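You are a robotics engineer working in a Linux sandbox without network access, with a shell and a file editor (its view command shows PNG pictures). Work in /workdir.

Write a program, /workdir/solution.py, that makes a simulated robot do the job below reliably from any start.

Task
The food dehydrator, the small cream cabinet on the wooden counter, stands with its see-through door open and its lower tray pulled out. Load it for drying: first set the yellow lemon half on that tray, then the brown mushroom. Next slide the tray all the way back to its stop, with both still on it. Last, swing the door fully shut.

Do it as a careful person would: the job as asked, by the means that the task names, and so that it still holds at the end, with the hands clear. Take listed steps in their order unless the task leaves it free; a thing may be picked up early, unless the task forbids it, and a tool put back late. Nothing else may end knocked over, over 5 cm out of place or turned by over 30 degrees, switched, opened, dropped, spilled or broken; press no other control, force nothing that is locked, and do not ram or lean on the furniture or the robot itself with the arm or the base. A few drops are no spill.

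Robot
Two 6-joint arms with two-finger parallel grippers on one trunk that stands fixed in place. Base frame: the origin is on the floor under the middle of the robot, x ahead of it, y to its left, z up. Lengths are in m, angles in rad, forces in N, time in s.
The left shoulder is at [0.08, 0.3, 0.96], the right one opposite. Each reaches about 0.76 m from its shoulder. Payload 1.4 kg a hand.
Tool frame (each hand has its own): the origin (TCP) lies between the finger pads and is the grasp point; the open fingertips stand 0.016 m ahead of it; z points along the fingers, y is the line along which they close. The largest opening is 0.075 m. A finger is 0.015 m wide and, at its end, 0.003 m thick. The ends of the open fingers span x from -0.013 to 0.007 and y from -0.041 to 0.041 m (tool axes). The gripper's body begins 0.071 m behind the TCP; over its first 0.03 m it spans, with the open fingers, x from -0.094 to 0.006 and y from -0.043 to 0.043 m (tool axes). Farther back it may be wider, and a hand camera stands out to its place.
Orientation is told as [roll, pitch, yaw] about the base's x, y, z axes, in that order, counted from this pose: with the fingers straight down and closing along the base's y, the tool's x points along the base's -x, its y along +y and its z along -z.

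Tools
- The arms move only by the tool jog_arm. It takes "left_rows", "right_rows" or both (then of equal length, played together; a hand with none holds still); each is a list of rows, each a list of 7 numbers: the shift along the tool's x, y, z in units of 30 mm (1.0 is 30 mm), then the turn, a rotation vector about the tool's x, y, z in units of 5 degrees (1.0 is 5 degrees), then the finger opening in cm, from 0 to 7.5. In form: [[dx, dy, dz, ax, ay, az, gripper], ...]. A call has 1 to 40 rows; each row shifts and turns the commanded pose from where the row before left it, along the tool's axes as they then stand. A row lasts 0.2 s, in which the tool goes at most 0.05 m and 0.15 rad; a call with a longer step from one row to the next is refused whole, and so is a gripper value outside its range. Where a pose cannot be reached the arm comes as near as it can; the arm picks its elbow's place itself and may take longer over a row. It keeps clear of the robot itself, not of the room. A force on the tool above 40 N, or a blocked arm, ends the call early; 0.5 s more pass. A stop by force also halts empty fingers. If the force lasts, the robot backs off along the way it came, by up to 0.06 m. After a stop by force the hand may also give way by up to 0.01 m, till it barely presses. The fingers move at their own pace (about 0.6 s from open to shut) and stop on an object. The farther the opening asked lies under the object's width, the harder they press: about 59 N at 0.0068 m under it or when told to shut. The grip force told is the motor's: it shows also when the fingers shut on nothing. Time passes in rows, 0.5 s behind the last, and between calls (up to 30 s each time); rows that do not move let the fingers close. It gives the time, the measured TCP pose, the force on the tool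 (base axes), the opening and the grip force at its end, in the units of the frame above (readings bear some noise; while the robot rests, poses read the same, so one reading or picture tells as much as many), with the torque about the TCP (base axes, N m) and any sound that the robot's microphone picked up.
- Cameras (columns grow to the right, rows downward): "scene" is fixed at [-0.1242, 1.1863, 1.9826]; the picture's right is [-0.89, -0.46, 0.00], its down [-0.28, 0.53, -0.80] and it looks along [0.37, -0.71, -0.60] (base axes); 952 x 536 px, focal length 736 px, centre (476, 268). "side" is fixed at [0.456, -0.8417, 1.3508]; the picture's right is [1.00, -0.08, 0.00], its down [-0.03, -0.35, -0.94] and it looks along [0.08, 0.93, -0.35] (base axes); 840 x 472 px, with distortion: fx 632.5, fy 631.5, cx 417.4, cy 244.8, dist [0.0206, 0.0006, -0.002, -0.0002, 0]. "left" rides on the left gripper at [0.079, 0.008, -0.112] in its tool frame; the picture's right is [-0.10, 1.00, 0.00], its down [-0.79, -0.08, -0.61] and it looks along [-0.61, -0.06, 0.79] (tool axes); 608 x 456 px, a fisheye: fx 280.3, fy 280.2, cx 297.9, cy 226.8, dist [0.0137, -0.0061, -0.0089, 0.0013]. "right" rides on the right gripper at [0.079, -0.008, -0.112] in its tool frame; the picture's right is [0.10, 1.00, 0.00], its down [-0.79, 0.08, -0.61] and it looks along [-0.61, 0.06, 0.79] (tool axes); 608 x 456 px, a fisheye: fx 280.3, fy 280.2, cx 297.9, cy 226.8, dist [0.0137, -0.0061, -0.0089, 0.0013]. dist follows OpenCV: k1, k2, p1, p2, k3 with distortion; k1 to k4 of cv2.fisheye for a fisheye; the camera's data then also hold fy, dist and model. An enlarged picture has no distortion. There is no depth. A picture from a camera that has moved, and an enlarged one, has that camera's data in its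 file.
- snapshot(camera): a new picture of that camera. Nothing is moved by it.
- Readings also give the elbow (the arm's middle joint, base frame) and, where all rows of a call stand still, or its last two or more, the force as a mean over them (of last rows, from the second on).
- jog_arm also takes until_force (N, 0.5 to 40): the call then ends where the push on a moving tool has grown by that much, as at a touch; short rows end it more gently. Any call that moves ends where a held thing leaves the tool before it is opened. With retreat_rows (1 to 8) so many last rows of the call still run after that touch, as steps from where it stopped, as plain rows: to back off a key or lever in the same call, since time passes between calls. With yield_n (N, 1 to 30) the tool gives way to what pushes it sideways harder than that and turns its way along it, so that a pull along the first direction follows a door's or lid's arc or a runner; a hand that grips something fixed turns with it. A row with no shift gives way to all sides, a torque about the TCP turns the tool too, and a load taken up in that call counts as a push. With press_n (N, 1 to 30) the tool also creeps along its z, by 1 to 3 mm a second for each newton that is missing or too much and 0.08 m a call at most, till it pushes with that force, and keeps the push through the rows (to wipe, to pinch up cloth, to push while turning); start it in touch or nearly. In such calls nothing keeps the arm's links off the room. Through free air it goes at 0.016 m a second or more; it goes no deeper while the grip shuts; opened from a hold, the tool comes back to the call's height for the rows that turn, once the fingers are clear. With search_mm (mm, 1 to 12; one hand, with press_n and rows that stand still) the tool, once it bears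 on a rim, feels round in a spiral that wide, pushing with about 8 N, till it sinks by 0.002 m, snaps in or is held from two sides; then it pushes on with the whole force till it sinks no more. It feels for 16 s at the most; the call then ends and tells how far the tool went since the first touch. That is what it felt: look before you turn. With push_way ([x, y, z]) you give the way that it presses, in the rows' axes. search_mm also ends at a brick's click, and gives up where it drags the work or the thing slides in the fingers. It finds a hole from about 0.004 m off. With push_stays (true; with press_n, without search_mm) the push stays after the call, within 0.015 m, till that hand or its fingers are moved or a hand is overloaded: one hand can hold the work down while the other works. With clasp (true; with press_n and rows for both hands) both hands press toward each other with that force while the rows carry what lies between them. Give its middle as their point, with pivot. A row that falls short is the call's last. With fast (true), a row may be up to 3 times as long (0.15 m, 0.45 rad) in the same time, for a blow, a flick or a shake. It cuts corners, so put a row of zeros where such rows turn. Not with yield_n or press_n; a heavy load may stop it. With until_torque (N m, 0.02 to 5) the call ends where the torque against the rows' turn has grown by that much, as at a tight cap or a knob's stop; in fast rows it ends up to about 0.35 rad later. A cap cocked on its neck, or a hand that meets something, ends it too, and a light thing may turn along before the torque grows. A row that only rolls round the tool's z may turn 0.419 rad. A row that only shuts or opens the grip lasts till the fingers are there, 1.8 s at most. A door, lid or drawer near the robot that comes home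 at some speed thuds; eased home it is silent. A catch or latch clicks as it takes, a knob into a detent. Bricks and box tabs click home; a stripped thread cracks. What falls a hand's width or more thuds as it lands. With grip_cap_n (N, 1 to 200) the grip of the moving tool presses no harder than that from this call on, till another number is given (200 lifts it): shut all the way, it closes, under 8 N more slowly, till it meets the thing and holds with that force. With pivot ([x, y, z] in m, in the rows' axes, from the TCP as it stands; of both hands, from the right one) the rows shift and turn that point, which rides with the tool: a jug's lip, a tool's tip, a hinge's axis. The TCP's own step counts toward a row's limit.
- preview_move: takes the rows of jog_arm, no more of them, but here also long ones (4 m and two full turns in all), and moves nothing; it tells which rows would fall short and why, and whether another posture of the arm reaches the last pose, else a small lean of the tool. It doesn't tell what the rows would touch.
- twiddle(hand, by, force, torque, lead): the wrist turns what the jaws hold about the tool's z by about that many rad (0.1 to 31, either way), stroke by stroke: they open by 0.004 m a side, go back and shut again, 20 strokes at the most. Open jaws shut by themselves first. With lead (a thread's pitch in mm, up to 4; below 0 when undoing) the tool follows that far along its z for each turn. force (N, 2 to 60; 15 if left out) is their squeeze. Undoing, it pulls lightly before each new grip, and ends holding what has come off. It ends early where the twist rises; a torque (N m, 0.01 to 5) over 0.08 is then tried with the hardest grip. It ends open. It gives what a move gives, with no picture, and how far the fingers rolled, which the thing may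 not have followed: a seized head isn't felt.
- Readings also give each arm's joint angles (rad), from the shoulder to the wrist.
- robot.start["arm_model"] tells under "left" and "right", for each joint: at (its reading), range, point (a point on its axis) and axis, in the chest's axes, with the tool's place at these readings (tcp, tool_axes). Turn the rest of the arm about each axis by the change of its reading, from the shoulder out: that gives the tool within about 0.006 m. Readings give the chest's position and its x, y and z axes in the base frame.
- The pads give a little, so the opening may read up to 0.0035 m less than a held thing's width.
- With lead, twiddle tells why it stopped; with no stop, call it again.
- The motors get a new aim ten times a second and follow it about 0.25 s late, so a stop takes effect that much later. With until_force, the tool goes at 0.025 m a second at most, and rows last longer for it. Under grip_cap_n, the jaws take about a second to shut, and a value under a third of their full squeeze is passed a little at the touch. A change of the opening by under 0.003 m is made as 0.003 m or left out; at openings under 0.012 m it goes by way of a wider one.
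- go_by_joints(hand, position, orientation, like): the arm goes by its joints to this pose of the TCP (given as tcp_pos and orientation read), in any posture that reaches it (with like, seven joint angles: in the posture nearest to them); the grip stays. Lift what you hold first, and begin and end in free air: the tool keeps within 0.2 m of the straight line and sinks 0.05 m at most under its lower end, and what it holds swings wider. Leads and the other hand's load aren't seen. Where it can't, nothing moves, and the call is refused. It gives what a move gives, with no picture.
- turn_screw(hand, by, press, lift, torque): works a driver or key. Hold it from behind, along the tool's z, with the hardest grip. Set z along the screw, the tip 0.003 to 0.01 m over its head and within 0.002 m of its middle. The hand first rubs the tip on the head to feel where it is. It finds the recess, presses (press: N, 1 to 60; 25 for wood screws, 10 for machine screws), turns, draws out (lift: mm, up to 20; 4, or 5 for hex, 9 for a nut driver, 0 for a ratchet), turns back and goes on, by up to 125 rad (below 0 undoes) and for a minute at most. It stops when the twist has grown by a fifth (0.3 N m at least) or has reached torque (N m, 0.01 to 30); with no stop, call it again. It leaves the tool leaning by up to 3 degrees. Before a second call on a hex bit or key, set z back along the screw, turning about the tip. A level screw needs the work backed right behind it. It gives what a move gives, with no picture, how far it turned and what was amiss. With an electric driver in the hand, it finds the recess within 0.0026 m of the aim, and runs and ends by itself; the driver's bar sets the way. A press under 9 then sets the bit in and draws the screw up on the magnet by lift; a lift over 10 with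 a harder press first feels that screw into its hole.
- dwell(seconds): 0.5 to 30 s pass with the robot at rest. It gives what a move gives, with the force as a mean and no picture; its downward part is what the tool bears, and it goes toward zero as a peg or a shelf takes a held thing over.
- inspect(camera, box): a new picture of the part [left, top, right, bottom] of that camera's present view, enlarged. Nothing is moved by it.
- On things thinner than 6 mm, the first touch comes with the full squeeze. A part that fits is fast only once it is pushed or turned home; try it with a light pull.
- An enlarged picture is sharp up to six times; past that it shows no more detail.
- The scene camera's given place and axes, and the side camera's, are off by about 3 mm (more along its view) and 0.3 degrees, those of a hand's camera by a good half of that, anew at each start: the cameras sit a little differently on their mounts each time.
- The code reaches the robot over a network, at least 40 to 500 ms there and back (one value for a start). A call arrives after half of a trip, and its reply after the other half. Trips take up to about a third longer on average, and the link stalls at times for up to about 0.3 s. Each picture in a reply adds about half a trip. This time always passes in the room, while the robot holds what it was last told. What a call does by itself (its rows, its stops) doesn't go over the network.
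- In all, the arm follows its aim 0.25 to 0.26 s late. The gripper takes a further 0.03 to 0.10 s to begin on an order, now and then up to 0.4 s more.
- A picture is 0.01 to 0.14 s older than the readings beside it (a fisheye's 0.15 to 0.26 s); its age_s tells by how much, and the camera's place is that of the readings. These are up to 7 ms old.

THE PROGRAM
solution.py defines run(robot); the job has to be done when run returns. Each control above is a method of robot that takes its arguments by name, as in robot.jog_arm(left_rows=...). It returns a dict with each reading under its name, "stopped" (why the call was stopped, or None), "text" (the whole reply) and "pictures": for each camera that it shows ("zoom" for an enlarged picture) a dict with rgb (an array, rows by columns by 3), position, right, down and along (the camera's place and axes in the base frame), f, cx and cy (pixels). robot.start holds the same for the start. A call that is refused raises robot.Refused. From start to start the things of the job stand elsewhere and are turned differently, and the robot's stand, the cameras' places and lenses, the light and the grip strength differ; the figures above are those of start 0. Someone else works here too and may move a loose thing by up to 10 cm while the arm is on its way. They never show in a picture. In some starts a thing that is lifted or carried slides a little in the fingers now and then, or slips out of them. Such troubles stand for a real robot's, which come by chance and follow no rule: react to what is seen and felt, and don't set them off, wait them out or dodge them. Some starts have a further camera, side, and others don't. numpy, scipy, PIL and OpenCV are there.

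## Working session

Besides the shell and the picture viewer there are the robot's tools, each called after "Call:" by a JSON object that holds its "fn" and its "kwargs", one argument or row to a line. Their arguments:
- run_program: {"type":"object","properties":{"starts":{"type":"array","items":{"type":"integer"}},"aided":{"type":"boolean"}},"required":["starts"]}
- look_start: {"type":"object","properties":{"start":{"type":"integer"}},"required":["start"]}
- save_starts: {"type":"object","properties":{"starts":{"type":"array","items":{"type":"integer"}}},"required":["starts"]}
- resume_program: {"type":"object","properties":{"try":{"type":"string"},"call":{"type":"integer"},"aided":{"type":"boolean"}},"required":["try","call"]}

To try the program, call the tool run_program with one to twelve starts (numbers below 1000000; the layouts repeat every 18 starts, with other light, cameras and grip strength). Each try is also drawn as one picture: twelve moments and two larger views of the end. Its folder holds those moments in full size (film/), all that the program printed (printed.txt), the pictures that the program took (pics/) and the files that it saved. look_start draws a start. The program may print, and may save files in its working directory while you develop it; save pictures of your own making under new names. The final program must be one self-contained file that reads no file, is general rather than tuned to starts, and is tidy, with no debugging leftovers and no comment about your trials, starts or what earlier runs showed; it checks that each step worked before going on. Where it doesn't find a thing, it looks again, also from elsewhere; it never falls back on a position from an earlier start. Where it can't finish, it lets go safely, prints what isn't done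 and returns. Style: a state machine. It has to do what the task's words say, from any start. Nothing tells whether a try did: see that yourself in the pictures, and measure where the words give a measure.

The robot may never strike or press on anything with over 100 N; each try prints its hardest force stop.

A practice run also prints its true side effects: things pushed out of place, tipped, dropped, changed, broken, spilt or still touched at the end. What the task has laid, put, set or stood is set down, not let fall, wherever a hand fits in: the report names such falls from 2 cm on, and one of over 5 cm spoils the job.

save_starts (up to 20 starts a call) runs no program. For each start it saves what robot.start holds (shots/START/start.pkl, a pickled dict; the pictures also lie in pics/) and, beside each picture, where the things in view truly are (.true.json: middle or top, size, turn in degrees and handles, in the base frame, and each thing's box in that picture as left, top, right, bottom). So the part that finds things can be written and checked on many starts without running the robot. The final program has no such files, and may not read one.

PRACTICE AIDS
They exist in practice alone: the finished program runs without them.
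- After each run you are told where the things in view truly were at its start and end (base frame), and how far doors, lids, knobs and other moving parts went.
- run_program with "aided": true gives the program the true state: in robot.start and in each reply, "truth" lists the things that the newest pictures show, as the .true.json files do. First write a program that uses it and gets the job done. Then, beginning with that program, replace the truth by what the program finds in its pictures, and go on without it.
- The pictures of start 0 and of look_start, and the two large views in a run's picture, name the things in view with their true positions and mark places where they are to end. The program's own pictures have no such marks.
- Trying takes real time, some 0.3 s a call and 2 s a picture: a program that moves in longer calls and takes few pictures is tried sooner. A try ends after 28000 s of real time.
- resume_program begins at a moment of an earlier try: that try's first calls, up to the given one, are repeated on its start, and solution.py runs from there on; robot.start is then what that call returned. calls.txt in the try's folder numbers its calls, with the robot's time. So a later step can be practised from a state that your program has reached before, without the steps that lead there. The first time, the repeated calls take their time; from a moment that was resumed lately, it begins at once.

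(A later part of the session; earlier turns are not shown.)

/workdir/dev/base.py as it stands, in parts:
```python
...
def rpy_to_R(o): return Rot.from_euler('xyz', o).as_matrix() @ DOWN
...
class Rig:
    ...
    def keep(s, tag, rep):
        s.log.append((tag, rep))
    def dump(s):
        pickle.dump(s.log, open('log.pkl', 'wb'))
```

View /workdir/dev/a.png

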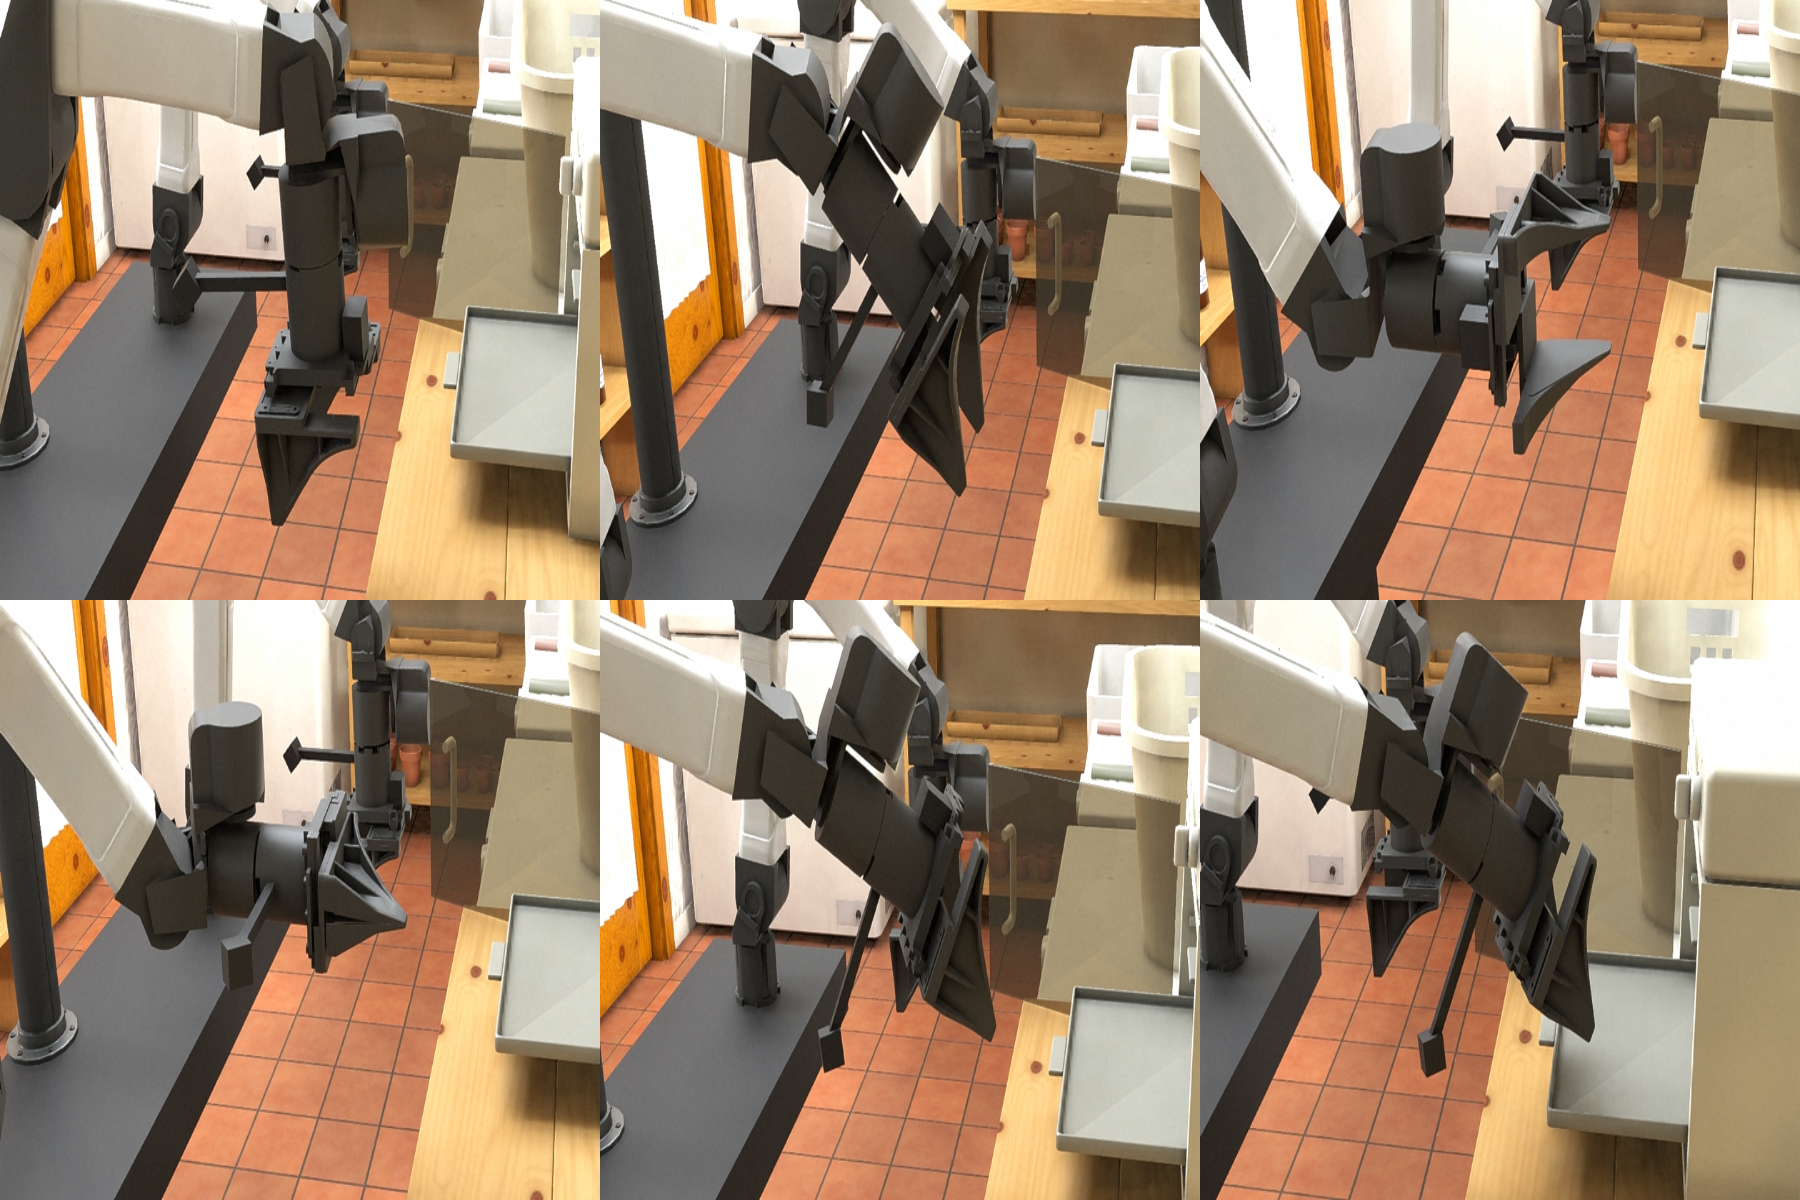

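```bash
cd /workdir; cat > dev/cam.py <<'E'
import numpy as np, cv2
def proj(cam,P):
    P=np.asarray(P,float); d=P-cam['position']
    x,y,z=d@cam['right'],d@cam['down'],d@cam['along']
    m=cam.get('model')
    if m=='fisheye':
        r=np.hypot(x,y)+1e-12; t=np.arctan2(r,z); k=cam['dist']
        td=t*(1+k[0]*t**2+k[1]*t**4+k[2]*t**6+k[3]*t**8); a,b=x/r*td,y/r*td
    else:
        a,b=x/z,y/z
        if m=='radial':
            k=cam['dist']; r2=a*a+b*b; s=1+k[0]*r2+k[1]*r2*r2+k[4]*r2**3
            a,b=a*s+2*k[2]*a*b+k[3]*(r2+2*a*a), b*s+k[2]*(r2+2*b*b)+2*k[3]*a*b
    return np.stack([cam['cx']+cam['f']*a,cam['cy']+cam.get('fy',cam['f'])*b],-1)
def line(im,cam,a,b,col=(0,0,255),s=1,n=12):
    uv=proj(cam,np.linspace(a,b,n))*s
    cv2.polylines(im,[np.round((uv-0.5)*16).astype(np.int32)],False,col,1,cv2.LINE_AA,4)
E
python3 - <<'E'
import sys; sys.path.insert(0,'dev')
import pickle, cv2, numpy as np, json
from cam import *
L=dict(pickle.load(open('runs/002_start2/log.pkl','rb')))
def toolpose(tag):
    c=L[tag+'hand']['pictures']['right']
    C=np.stack([c['right'],c['down'],c['along']],1)
    st=pickle.load(open('shots/2/start.pkl','rb'))
    from base import rpy_to_R
    R0=rpy_to_R(st['right_orientation']); c0=st['pictures']['right']
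    Ct=R0.T@np.stack([c0['right'],c0['down'],c0['along']],1); pt=R0.T@(c0['position']-st['right_tcp_pos'])
    R=C@Ct.T; return c['position']-R@pt,R
ims=[]
for tag,ax,off in (('p1',0,[0,-0.04,0]),('p2',1,[-0.005,0,0])):
    c=L[tag+'side']['pictures']['zoom']; im=cv2.resize(c['rgb'][:,:,::-1],None,fx=2,fy=2,interpolation=cv2.INTER_CUBIC)
    im=(255*(im/255.)**0.6).astype(np.uint8)
    p,R=toolpose(tag)
    for k in np.arange(-0.14,0.101,0.02):
        a=np.array(off,float);b=a.copy();a[ax]=b[ax]=k;a[2]=-0.26;b[2]=0.02
        line(im,c,p+R@a,p+R@b,(0,0,255) if abs(k)<1e-6 else (0,200,0),2)
    for k in np.arange(-0.26,0.021,0.02):
        a=np.array(off,float);b=a.copy();a[2]=b[2]=k;a[ax]=-0.14;b[ax]=0.1
        line(im,c,p+R@a,p+R@b,(0,0,255) if abs(k)<1e-6 or abs(k+0.1)<1e-6 else (0,200,0),2)
    ims.append(im[:,380:1280])
top=np.hstack(ims)
h=np.hstack([L[t+'hand']['pictures']['right']['rgb'][:,:600,::-1] for t in ('p1','p4','p5')])
cv2.imwrite('dev/a.png',np.vstack([top,h]))
E
```

```text
(no output)
```

View /workdir/dev/a.png

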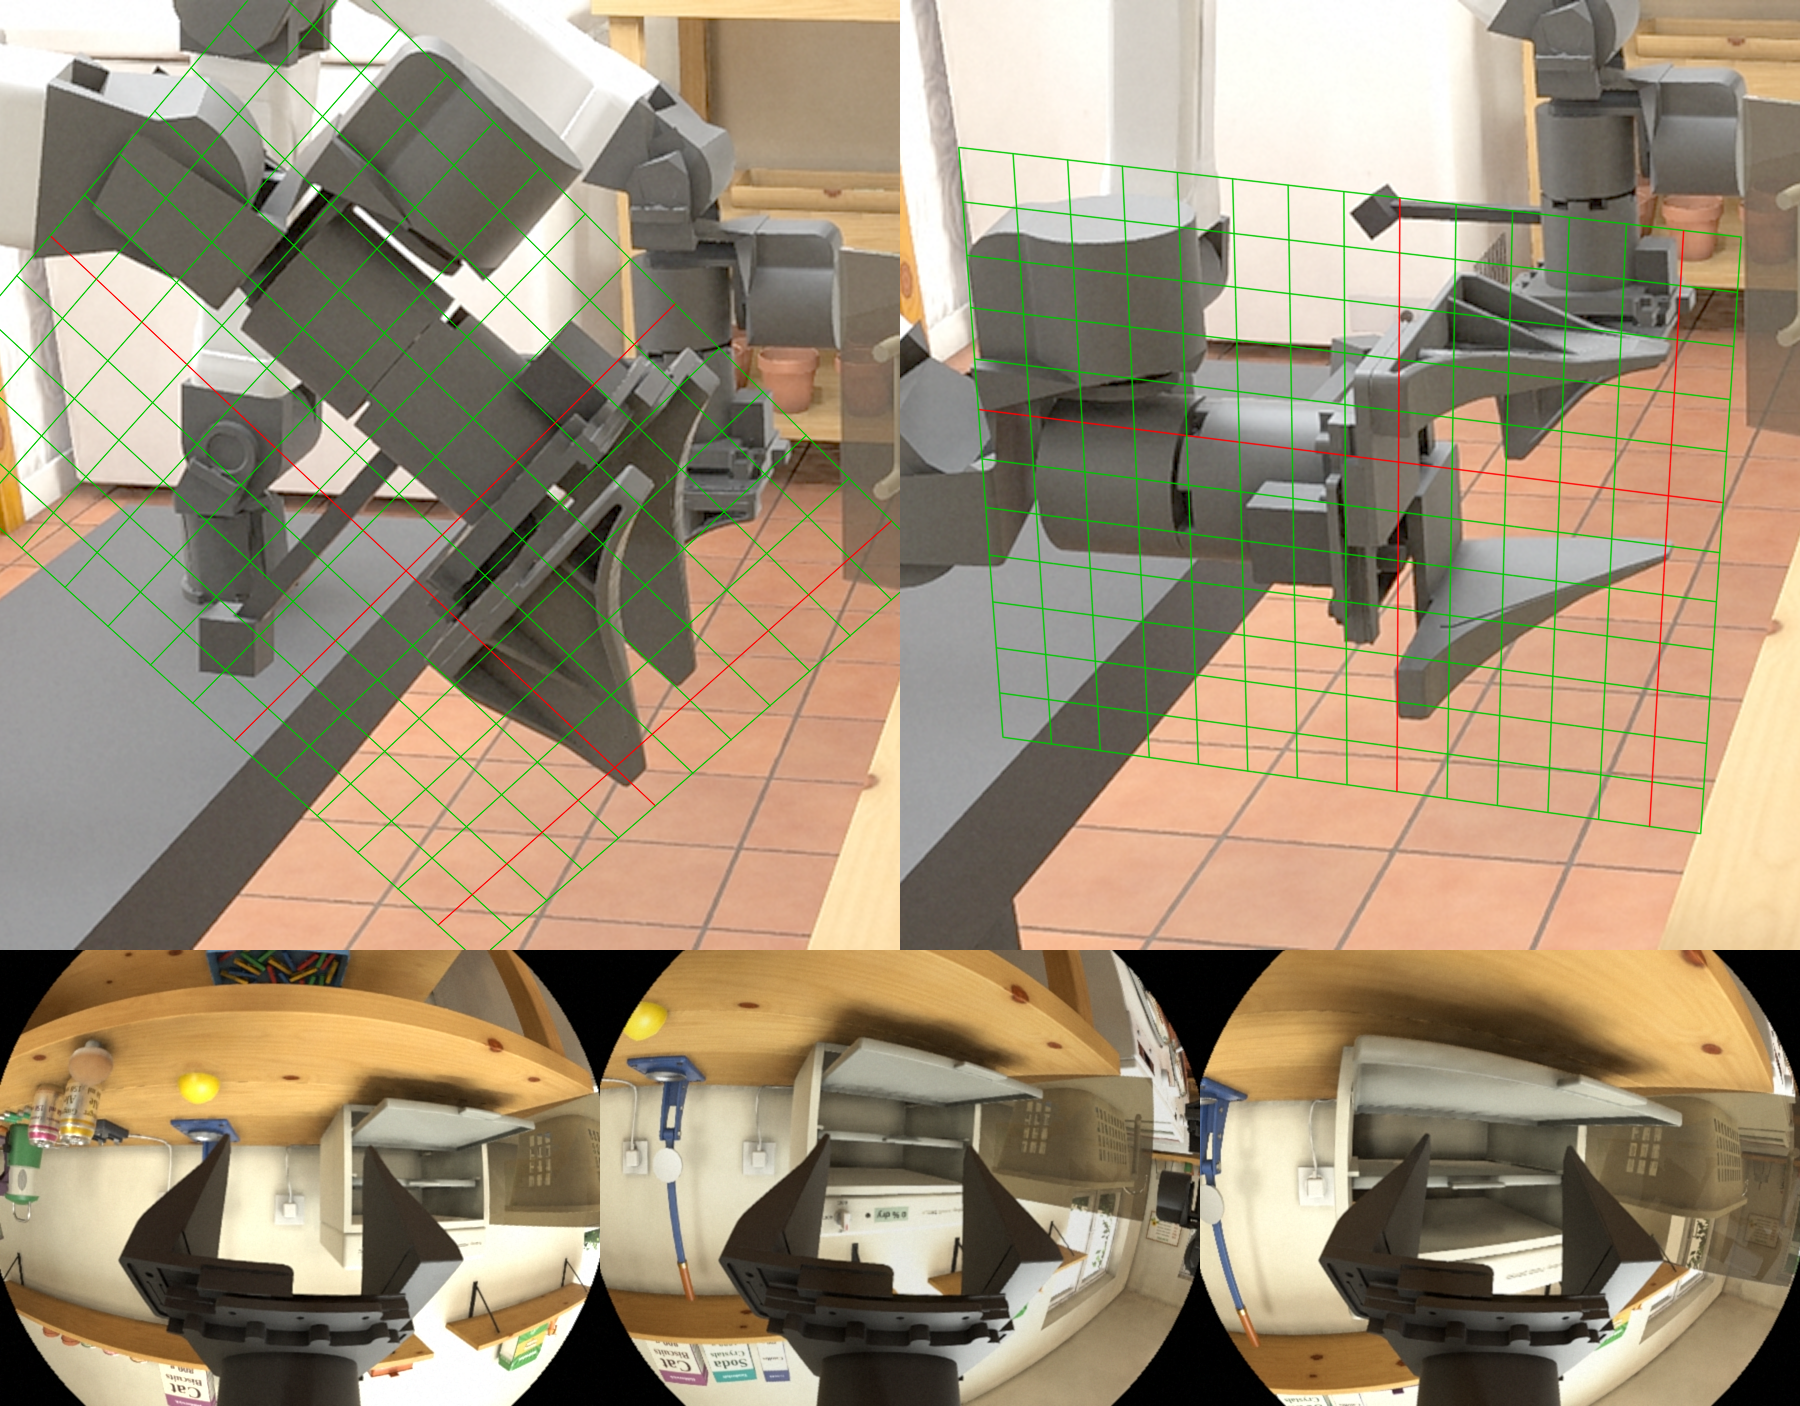

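```bash
cd /workdir; python3 - <<'E'
import sys; sys.path.insert(0,'dev')
import pickle, cv2, numpy as np, json
L=dict(pickle.load(open('runs/002_start2/log.pkl','rb')))
seen=set()
for t,r in L.items():
    for x in r.get('truth',[]):
        if x['name'] not in seen and 'dehyd' in x['name']:
            seen.add(x['name']); print(x)
E
cat dev/base.py > solution.py; cat >> solution.py <<'E'
def run(robot):
    g = Rig(robot)
    def zoom(c, P, half, tag):
        cam = robot.start['pictures'][c]
        d = np.array(P) - cam['position']; z = d @ cam['along']
        u, v = cam['cx'] + cam['f'] * (d @ cam['right']) / z, cam['cy'] + cam['f'] * (d @ cam['down']) / z
        k = cam['f'] * half / z
        H, W = cam['rgb'].shape[:2]
        box = [int(max(0, u - k * W / H)), int(max(0, v - k)), int(min(W, u + k * W / H)), int(min(H, v + k))]
        g.keep(tag, robot.inspect(camera=c, box=box))
    T = {t['name']: t for t in robot.start['truth']}
    m = np.array(T['lower dehydrator tray mesh']['top'])
    for c in ('scene', 'side'):
        zoom(c, m + [0.05, 0.03, 0.07], 0.22, c + 'all')
        zoom(c, m + [-0.03, 0, 0.02], 0.11, c + 'tray')
        zoom(c, T['mushroom']['centre'], 0.05, c + 'mush')
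        zoom(c, T['lemon half']['centre'], 0.05, c + 'lemon')
        zoom(c, T['dehydrator door']['centre'], 0.13, c + 'door')
    g.dump()
E
```

```text
{'name': 'lower dehydrator tray mesh', 'top': [0.69, 0.03, 0.943], 'size': [0.22, 0.19], 'yaw': -90.0}
{'name': 'lower dehydrator tray', 'centre': [0.687, 0.03, 0.943], 'handles': [[0.569, 0.03, 0.948]], 'moves': 'slides', 'axis': [-1.0, 0.0, 0.0], 'now': 0.16, 'shut_open': [0.0, 0.17]}
{'name': 'dehydrator door', 'centre': [0.576, 0.211, 1.0], 'handles': [[0.481, 0.273, 1.0]], 'moves': 'turns', 'axis': [0.0, 0.0, -1.0], 'pivot': [0.713, 0.168, 0.9], 'now': 108.0, 'shut_open': [0.0, 110.0]}
{'name': 'dehydrator dial', 'centre': [0.709, -0.06, 1.13], 'handles': [[0.703, -0.06, 1.13]], 'moves': 'turns', 'axis': [1.0, 0.0, 0.0], 'pivot': [0.72, -0.06, 1.13], 'now': 0.0, 'shut_open': [0.0, 180.0]}
{'name': 'upper dehydrator tray', 'centre': [0.847, 0.03, 1.018], 'handles': [[0.729, 0.03, 1.023]], 'moves': 'slides', 'axis': [-1.0, 0.0, 0.0], 'now': 0.0, 'shut_open': [0.0, 0.17]}
{'name': 'food dehydrator', 'centre': [0.85, 0.03, 1.03], 'size': [0.28, 0.26, 0.26], 'yaw': -90.0, 'tilt': 0, 'foot_top_z': [0.9, 1.16]}
```

Call:
{"fn": "run_program", "kwargs": {
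  "starts": [2,13],
  "aided": true
}}

```text
start 2: the program ran to its end; ended at 3 s after 10 calls; force stops 0; side effects: none; picture: runs/003_start2/film.png
truly, at the start (base frame, m): lemon half middle [0.646, -0.318, 0.915], turned 23.0 degrees; lower dehydrator tray mesh top [0.69, 0.03, 0.943], turned -90.0 degrees; mushroom middle [0.523, -0.403, 0.922], turned 171.0 degrees; lower dehydrator tray middle [0.687, 0.03, 0.943], slid to 0.16 (shut 0.0, open 0.17); dehydrator door middle [0.576, 0.211, 1.0], turned to 108.0 degrees (shut 0.0, open 110.0); tumble dryer start button middle [0.501, 0.415, 0.76], slid to -0.0 (shut 0.0, open 0.002); empty ginger ale can middle [0.6, -0.475, 0.944], turned -90.0 degrees; tumble dryer power button middle [0.501, 0.52, 0.76], slid to -0.0 (shut 0.0, open 0.002); empty lemonade can middle [0.61, -0.56, 0.944], turned -90.0 degrees; tumble dryer program dial middle [0.493, 0.675, 0.776], turned to 0.0 degrees (shut 0.0, open 315.0)
truly, at the end (base frame, m): lemon half middle [0.646, -0.318, 0.915], turned 23.0 degrees; lower dehydrator tray mesh top [0.69, 0.03, 0.943], turned -90.0 degrees; mushroom middle [0.523, -0.403, 0.922], turned 171.0 degrees; lower dehydrator tray middle [0.687, 0.03, 0.943], slid to 0.16 (shut 0.0, open 0.17); dehydrator door middle [0.576, 0.211, 1.0], turned to 108.0 degrees (shut 0.0, open 110.0); tumble dryer start button middle [0.501, 0.415, 0.76], slid to -0.0 (shut 0.0, open 0.002); empty ginger ale can middle [0.6, -0.475, 0.944], turned -90.0 degrees; tumble dryer power button middle [0.501, 0.52, 0.76], slid to -0.0 (shut 0.0, open 0.002); empty lemonade can middle [0.61, -0.56, 0.944], turned -90.0 degrees; tumble dryer program dial middle [0.493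, 0.675, 0.776], turned to 0.0 degrees (shut 0.0, open 315.0)
truly, parts that move: lower dehydrator tray slides from 0 (shut) to 170 (open) mm: 160 at the start, 160 to 160 on the way, 160 at the end; dehydrator door turns from 0 (shut) to 110 (open) degrees: 108 at the start, 108 to 108 on the way, 108 at the end; tumble dryer start button slides from 0 (shut) to 2 (open) mm: -0 at the start, -0 to -0 on the way, -0 at the end; tumble dryer power button slides from 0 (shut) to 2 (open) mm: -0 at the start, -0 to -0 on the way, -0 at the end; tumble dryer program dial turns from 0 (shut) to 315 (open) degrees: 0 at the start, 0 to 0 on the way, 0 at the end

start 13: the program ran to its end; ended at 6 s after 10 calls; force stops 0; side effects: none; picture: runs/003_start13/film.png
truly, at the start (base frame, m): lemon half middle [0.608, -0.196, 0.915], turned 4.0 degrees; lower dehydrator tray mesh top [0.64, 0.08, 0.943], turned -90.0 degrees; mushroom middle [0.621, -0.325, 0.922], turned 159.0 degrees; lower dehydrator tray middle [0.637, 0.08, 0.943], slid to 0.16 (shut 0.0, open 0.17); dehydrator door middle [0.526, 0.261, 1.0], turned to 108.0 degrees (shut 0.0, open 110.0); empty ginger ale can middle [0.55, -0.401, 0.944], turned -90.0 degrees; empty lemonade can middle [0.56, -0.486, 0.944], turned -90.0 degrees; tumble dryer start button middle [0.451, 0.465, 0.76], slid to -0.0 (shut 0.0, open 0.002); tumble dryer power button middle [0.451, 0.57, 0.76], slid to -0.0 (shut 0.0, open 0.002); rechargeable battery middle [0.63, -0.616, 0.907], turned -90.0 degrees; rechargeable battery middle [0.642, -0.656, 0.907], turned -81.0 degrees
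truly, at the end (base frame, m): lemon half middle [0.608, -0.196, 0.915], turned 4.0 degrees; lower dehydrator tray mesh top [0.64, 0.08, 0.943], turned -90.0 degrees; mushroom middle [0.621, -0.325, 0.922], turned 159.0 degrees; lower dehydrator tray middle [0.637, 0.08, 0.943], slid to 0.16 (shut 0.0, open 0.17); dehydrator door middle [0.526, 0.261, 1.0], turned to 108.0 degrees (shut 0.0, open 110.0); empty ginger ale can middle [0.55, -0.401, 0.944], turned -90.0 degrees; empty lemonade can middle [0.56, -0.486, 0.944], turned -90.0 degrees; tumble dryer start button middle [0.451, 0.465, 0.76], slid to -0.0 (shut 0.0, open 0.002); tumble dryer power button middle [0.451, 0.57, 0.76], slid to -0.0 (shut 0.0, open 0.002); rechargeable battery middle [0.63, -0.616, 0.907], turned -90.0 degrees; rechargeable battery middle [0.642, -0.656, 0.907], turned -81.0 degrees
truly, parts that move: lower dehydrator tray slides from 0 (shut) to 170 (open) mm: 160 at the start, 160 to 160 on the way, 160 at the end; dehydrator door turns from 0 (shut) to 110 (open) degrees: 108 at the start, 108 to 108 on the way, 108 at the end; tumble dryer start button slides from 0 (shut) to 2 (open) mm: -0 at the start, -0 to -0 on the way, -0 at the end; tumble dryer power button slides from 0 (shut) to 2 (open) mm: -0 at the start, -0 to -0 on the way, -0 at the end
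```

```bash
cd /workdir; python3 - <<'E'
import sys; sys.path.insert(0,'dev')
import pickle, cv2, numpy as np, json
A=dict(pickle.load(open('runs/003_start2/log.pkl','rb')))
B=dict(pickle.load(open('runs/003_start13/log.pkl','rb')))
g=lambda L,t,s:cv2.resize(L[t]['pictures']['zoom']['rgb'][:,:,::-1],s,interpolation=cv2.INTER_AREA)
r1=np.hstack([g(A,'sceneall',(900,506)),g(A,'scenetray',(900,506))])
r2=np.hstack([g(B,'sidetray',(900,506)),g(B,'scenedoor',(900,506))])
r3=np.hstack([g(B,'sidemush',(450,253)),g(B,'sidelemon',(450,253)),g(A,'scenemush',(450,253)),g(B,'scenemush',(450,253))])
cv2.imwrite('dev/a.png',np.vstack([r1,r2,r3]))
E
```

```text
(no output)
```

View /workdir/dev/a.png

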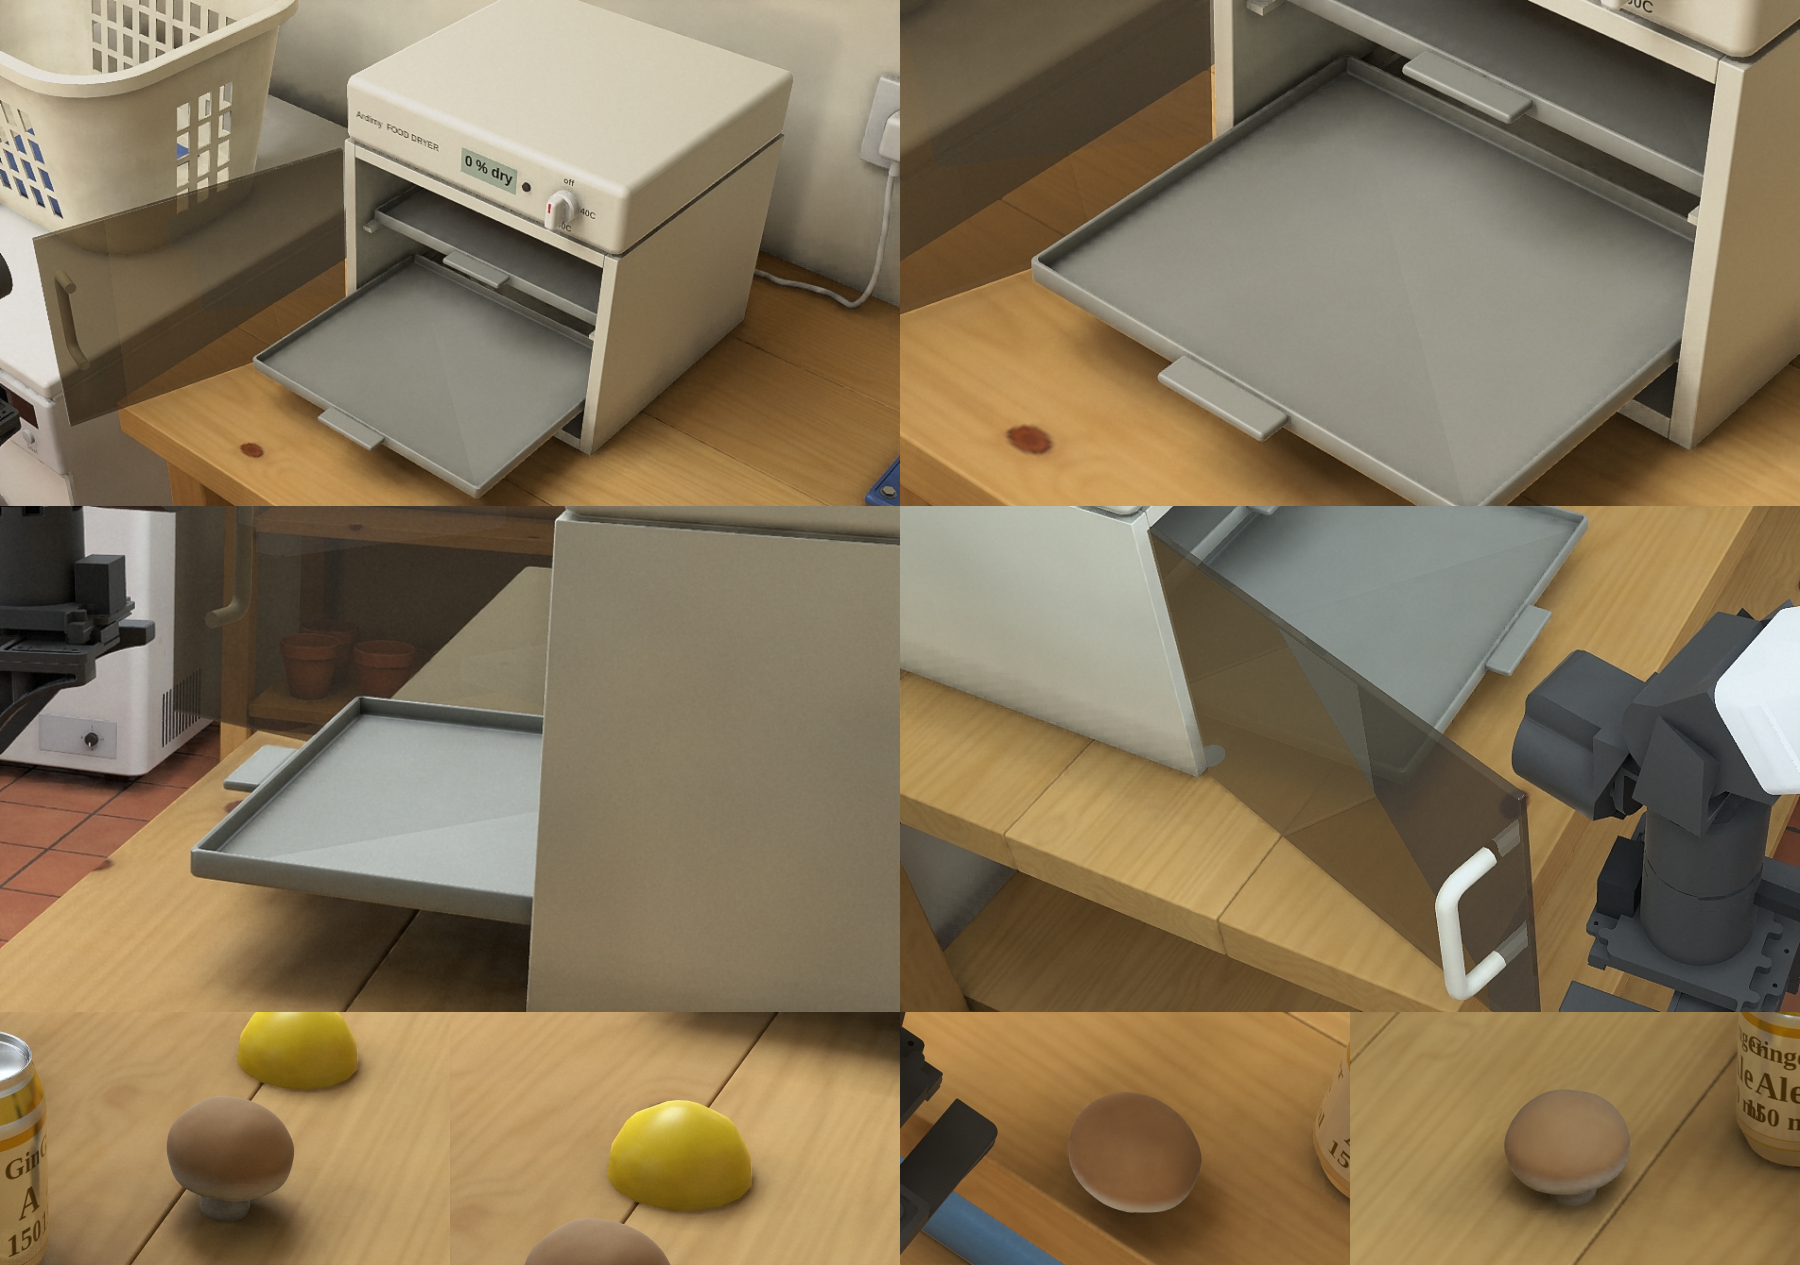

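```bash
cd /workdir; cat > dev/fitdims.py <<'E'
import sys; sys.path.insert(0,'dev')
import pickle, cv2, numpy as np
from cam import *
from scipy.optimize import least_squares
from scipy.spatial.transform import Rotation as Rot
A=dict(pickle.load(open('runs/003_start2/log.pkl','rb')))
B=dict(pickle.load(open('runs/003_start13/log.pkl','rb')))
OA=np.array([.72,.03,.9]);OB=np.array([.67,.08,.9])
def Z(L,t): return L[t]['pictures']['zoom']
def px(c,u,v): H,W=c['rgb'].shape[:2]; return np.array([u*W/900,v*H/506])
names=['tf','tw','tz','tb','hf','hw','hz','zs','tr','dl','dz1','dz0']
x0=[-.13,.115,.052,.04,-.15,.03,.05,.2,.07,.276,.195,.005]
def pts(m):
    m=dict(zip(names,m)); a=np.radians(108); d=np.array([-np.sin(a),-np.cos(a),0]); h=np.array([-.007,.138,0])
    return dict(FRb=[0,-.14,0],FLb=[0,.14,0],BRb=[.26,-.14,0],FRs=[0,-.14,m['zs']],FLs=[0,.14,m['zs']],BRs=[.26,-.14,m['zs']],
      TFL=[m['tf'],m['tw'],m['tz']],TFR=[m['tf'],-m['tw'],m['tz']],TFRb=[m['tf'],-m['tw'],m['tb']],TFLb=[m['tf'],m['tw'],m['tb']],TBL=[m['tr'],m['tw'],m['tz']],
      HL=[m['hf'],m['hw'],m['hz']],HR=[m['hf'],-m['hw'],m['hz']],UL=[m['hf']+.16,m['hw'],m['hz']+.075],UR=[m['hf']+.16,-m['hw'],m['hz']+.075],
      DT=h+d*m['dl']+[0,0,m['dz1']],DB=h+d*m['dl']+[0,0,m['dz0']],DH=h+[0,0,m['dz1']])
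obs=[(0,Z(A,'sceneall'),OA,dict(FRb=(591,453),BRb=(745,319),FRs=(618,261),FLs=(345,140),BRs=(783,135),DT=(33,238),DB=(69,426),TFL=(253,357),TFR=(478,490),TFRb=(478,499),TBL=(414,254))),
(0,Z(A,'scenetray'),OA,dict(FRb=(791,449),FRs=(843,63),TFL=(130,260),TFLb=(133,277),TBL=(446,55),HL=(257,375),HR=(362,434),UL=(501,68),UR=(610,115))),
(1,Z(B,'sidetray'),OB,dict(TFR=(190,345),TFRb=(192,370),TFL=(359,190),HR=(223,276),HL=(264,239),FRs=(555,14))),
(2,Z(B,'scenedoor'),OB,dict(FLb=(298,270),FLs=(238,17),TFR=(688,8),HR=(652,104),HL=(611,165),DT=(623,290),DH=(251,25)))]
def res(x):
    P=pts(x[:len(names)]); out=[]
    for k,c,O,o in obs:
        e=x[len(names)+6*k:][:6]; R=Rot.from_rotvec(e[3:]).as_matrix()
        c2=dict(c,position=c['position']+e[:3],right=R@c['right'],down=R@c['down'],along=R@c['along'])
        for n,uv in o.items(): out+=list((proj(c2,O+P[n])-px(c,*uv))/1.5)
    e=x[len(names):].reshape(-1,6); out+=list((e/[.003,.003,.003,.005,.005,.005]).ravel())
    return out
r=least_squares(res,np.r_[x0,np.zeros(18)],loss='soft_l1')
print(dict(zip(names,r.x.round(4).tolist()))); print(r.x[len(names):].reshape(-1,6).round(4)); print(np.round(r.fun,1))
E
python3 dev/fitdims.py
```

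```text
{'tf': -0.1386, 'tw': 0.1245, 'tz': 0.0499, 'tb': 0.0396, 'hf': -0.1574, 'hw': 0.0295, 'hz': 0.0488, 'zs': 0.1987, 'tr': 0.0785, 'dl': 0.2752, 'dz1': 0.1945, 'dz0': 0.0003}
[[-0.0006 -0.0008 -0.0023  0.0039 -0.0057  0.0043]
 [-0.0009  0.0006  0.0007 -0.0018 -0.0018  0.0021]
 [-0.0004  0.006   0.0024 -0.0031 -0.0001 -0.0046]]
[-0.3  1.2 -0.6 -0.5 -0.4 -0.2 -0.6 -0.   1.3 -0.8 -0.1  0.2  1.  -0.1
 -0.3  0.7  0.5 -0.9  0.  -0.5 -0.2 -0.8 -0.2 -0.3  0.3  4.9  0.5 -0.3
 -0.6  0.6 -0.3 -0.3  0.3 -0.8 -0.   1.   0.9 -1.4 -0.5  1.5  0.9  0.2
 -0.6 -0.2 -0.3  0.5  0.2 -0.4  0.1  0.3 -0.2 -0.3  1.9 -0.4 -2.  -0.1
 -0.   0.5  0.8  0.   0.2 -0.1 -0.   0.6 -0.7 -0.6 -0.2 -0.3 -0.8  0.8
 -1.1  0.9 -0.3  0.2  0.2 -0.4 -0.4  0.4 -0.1  2.   0.8 -0.6 -0.  -0.9]
```

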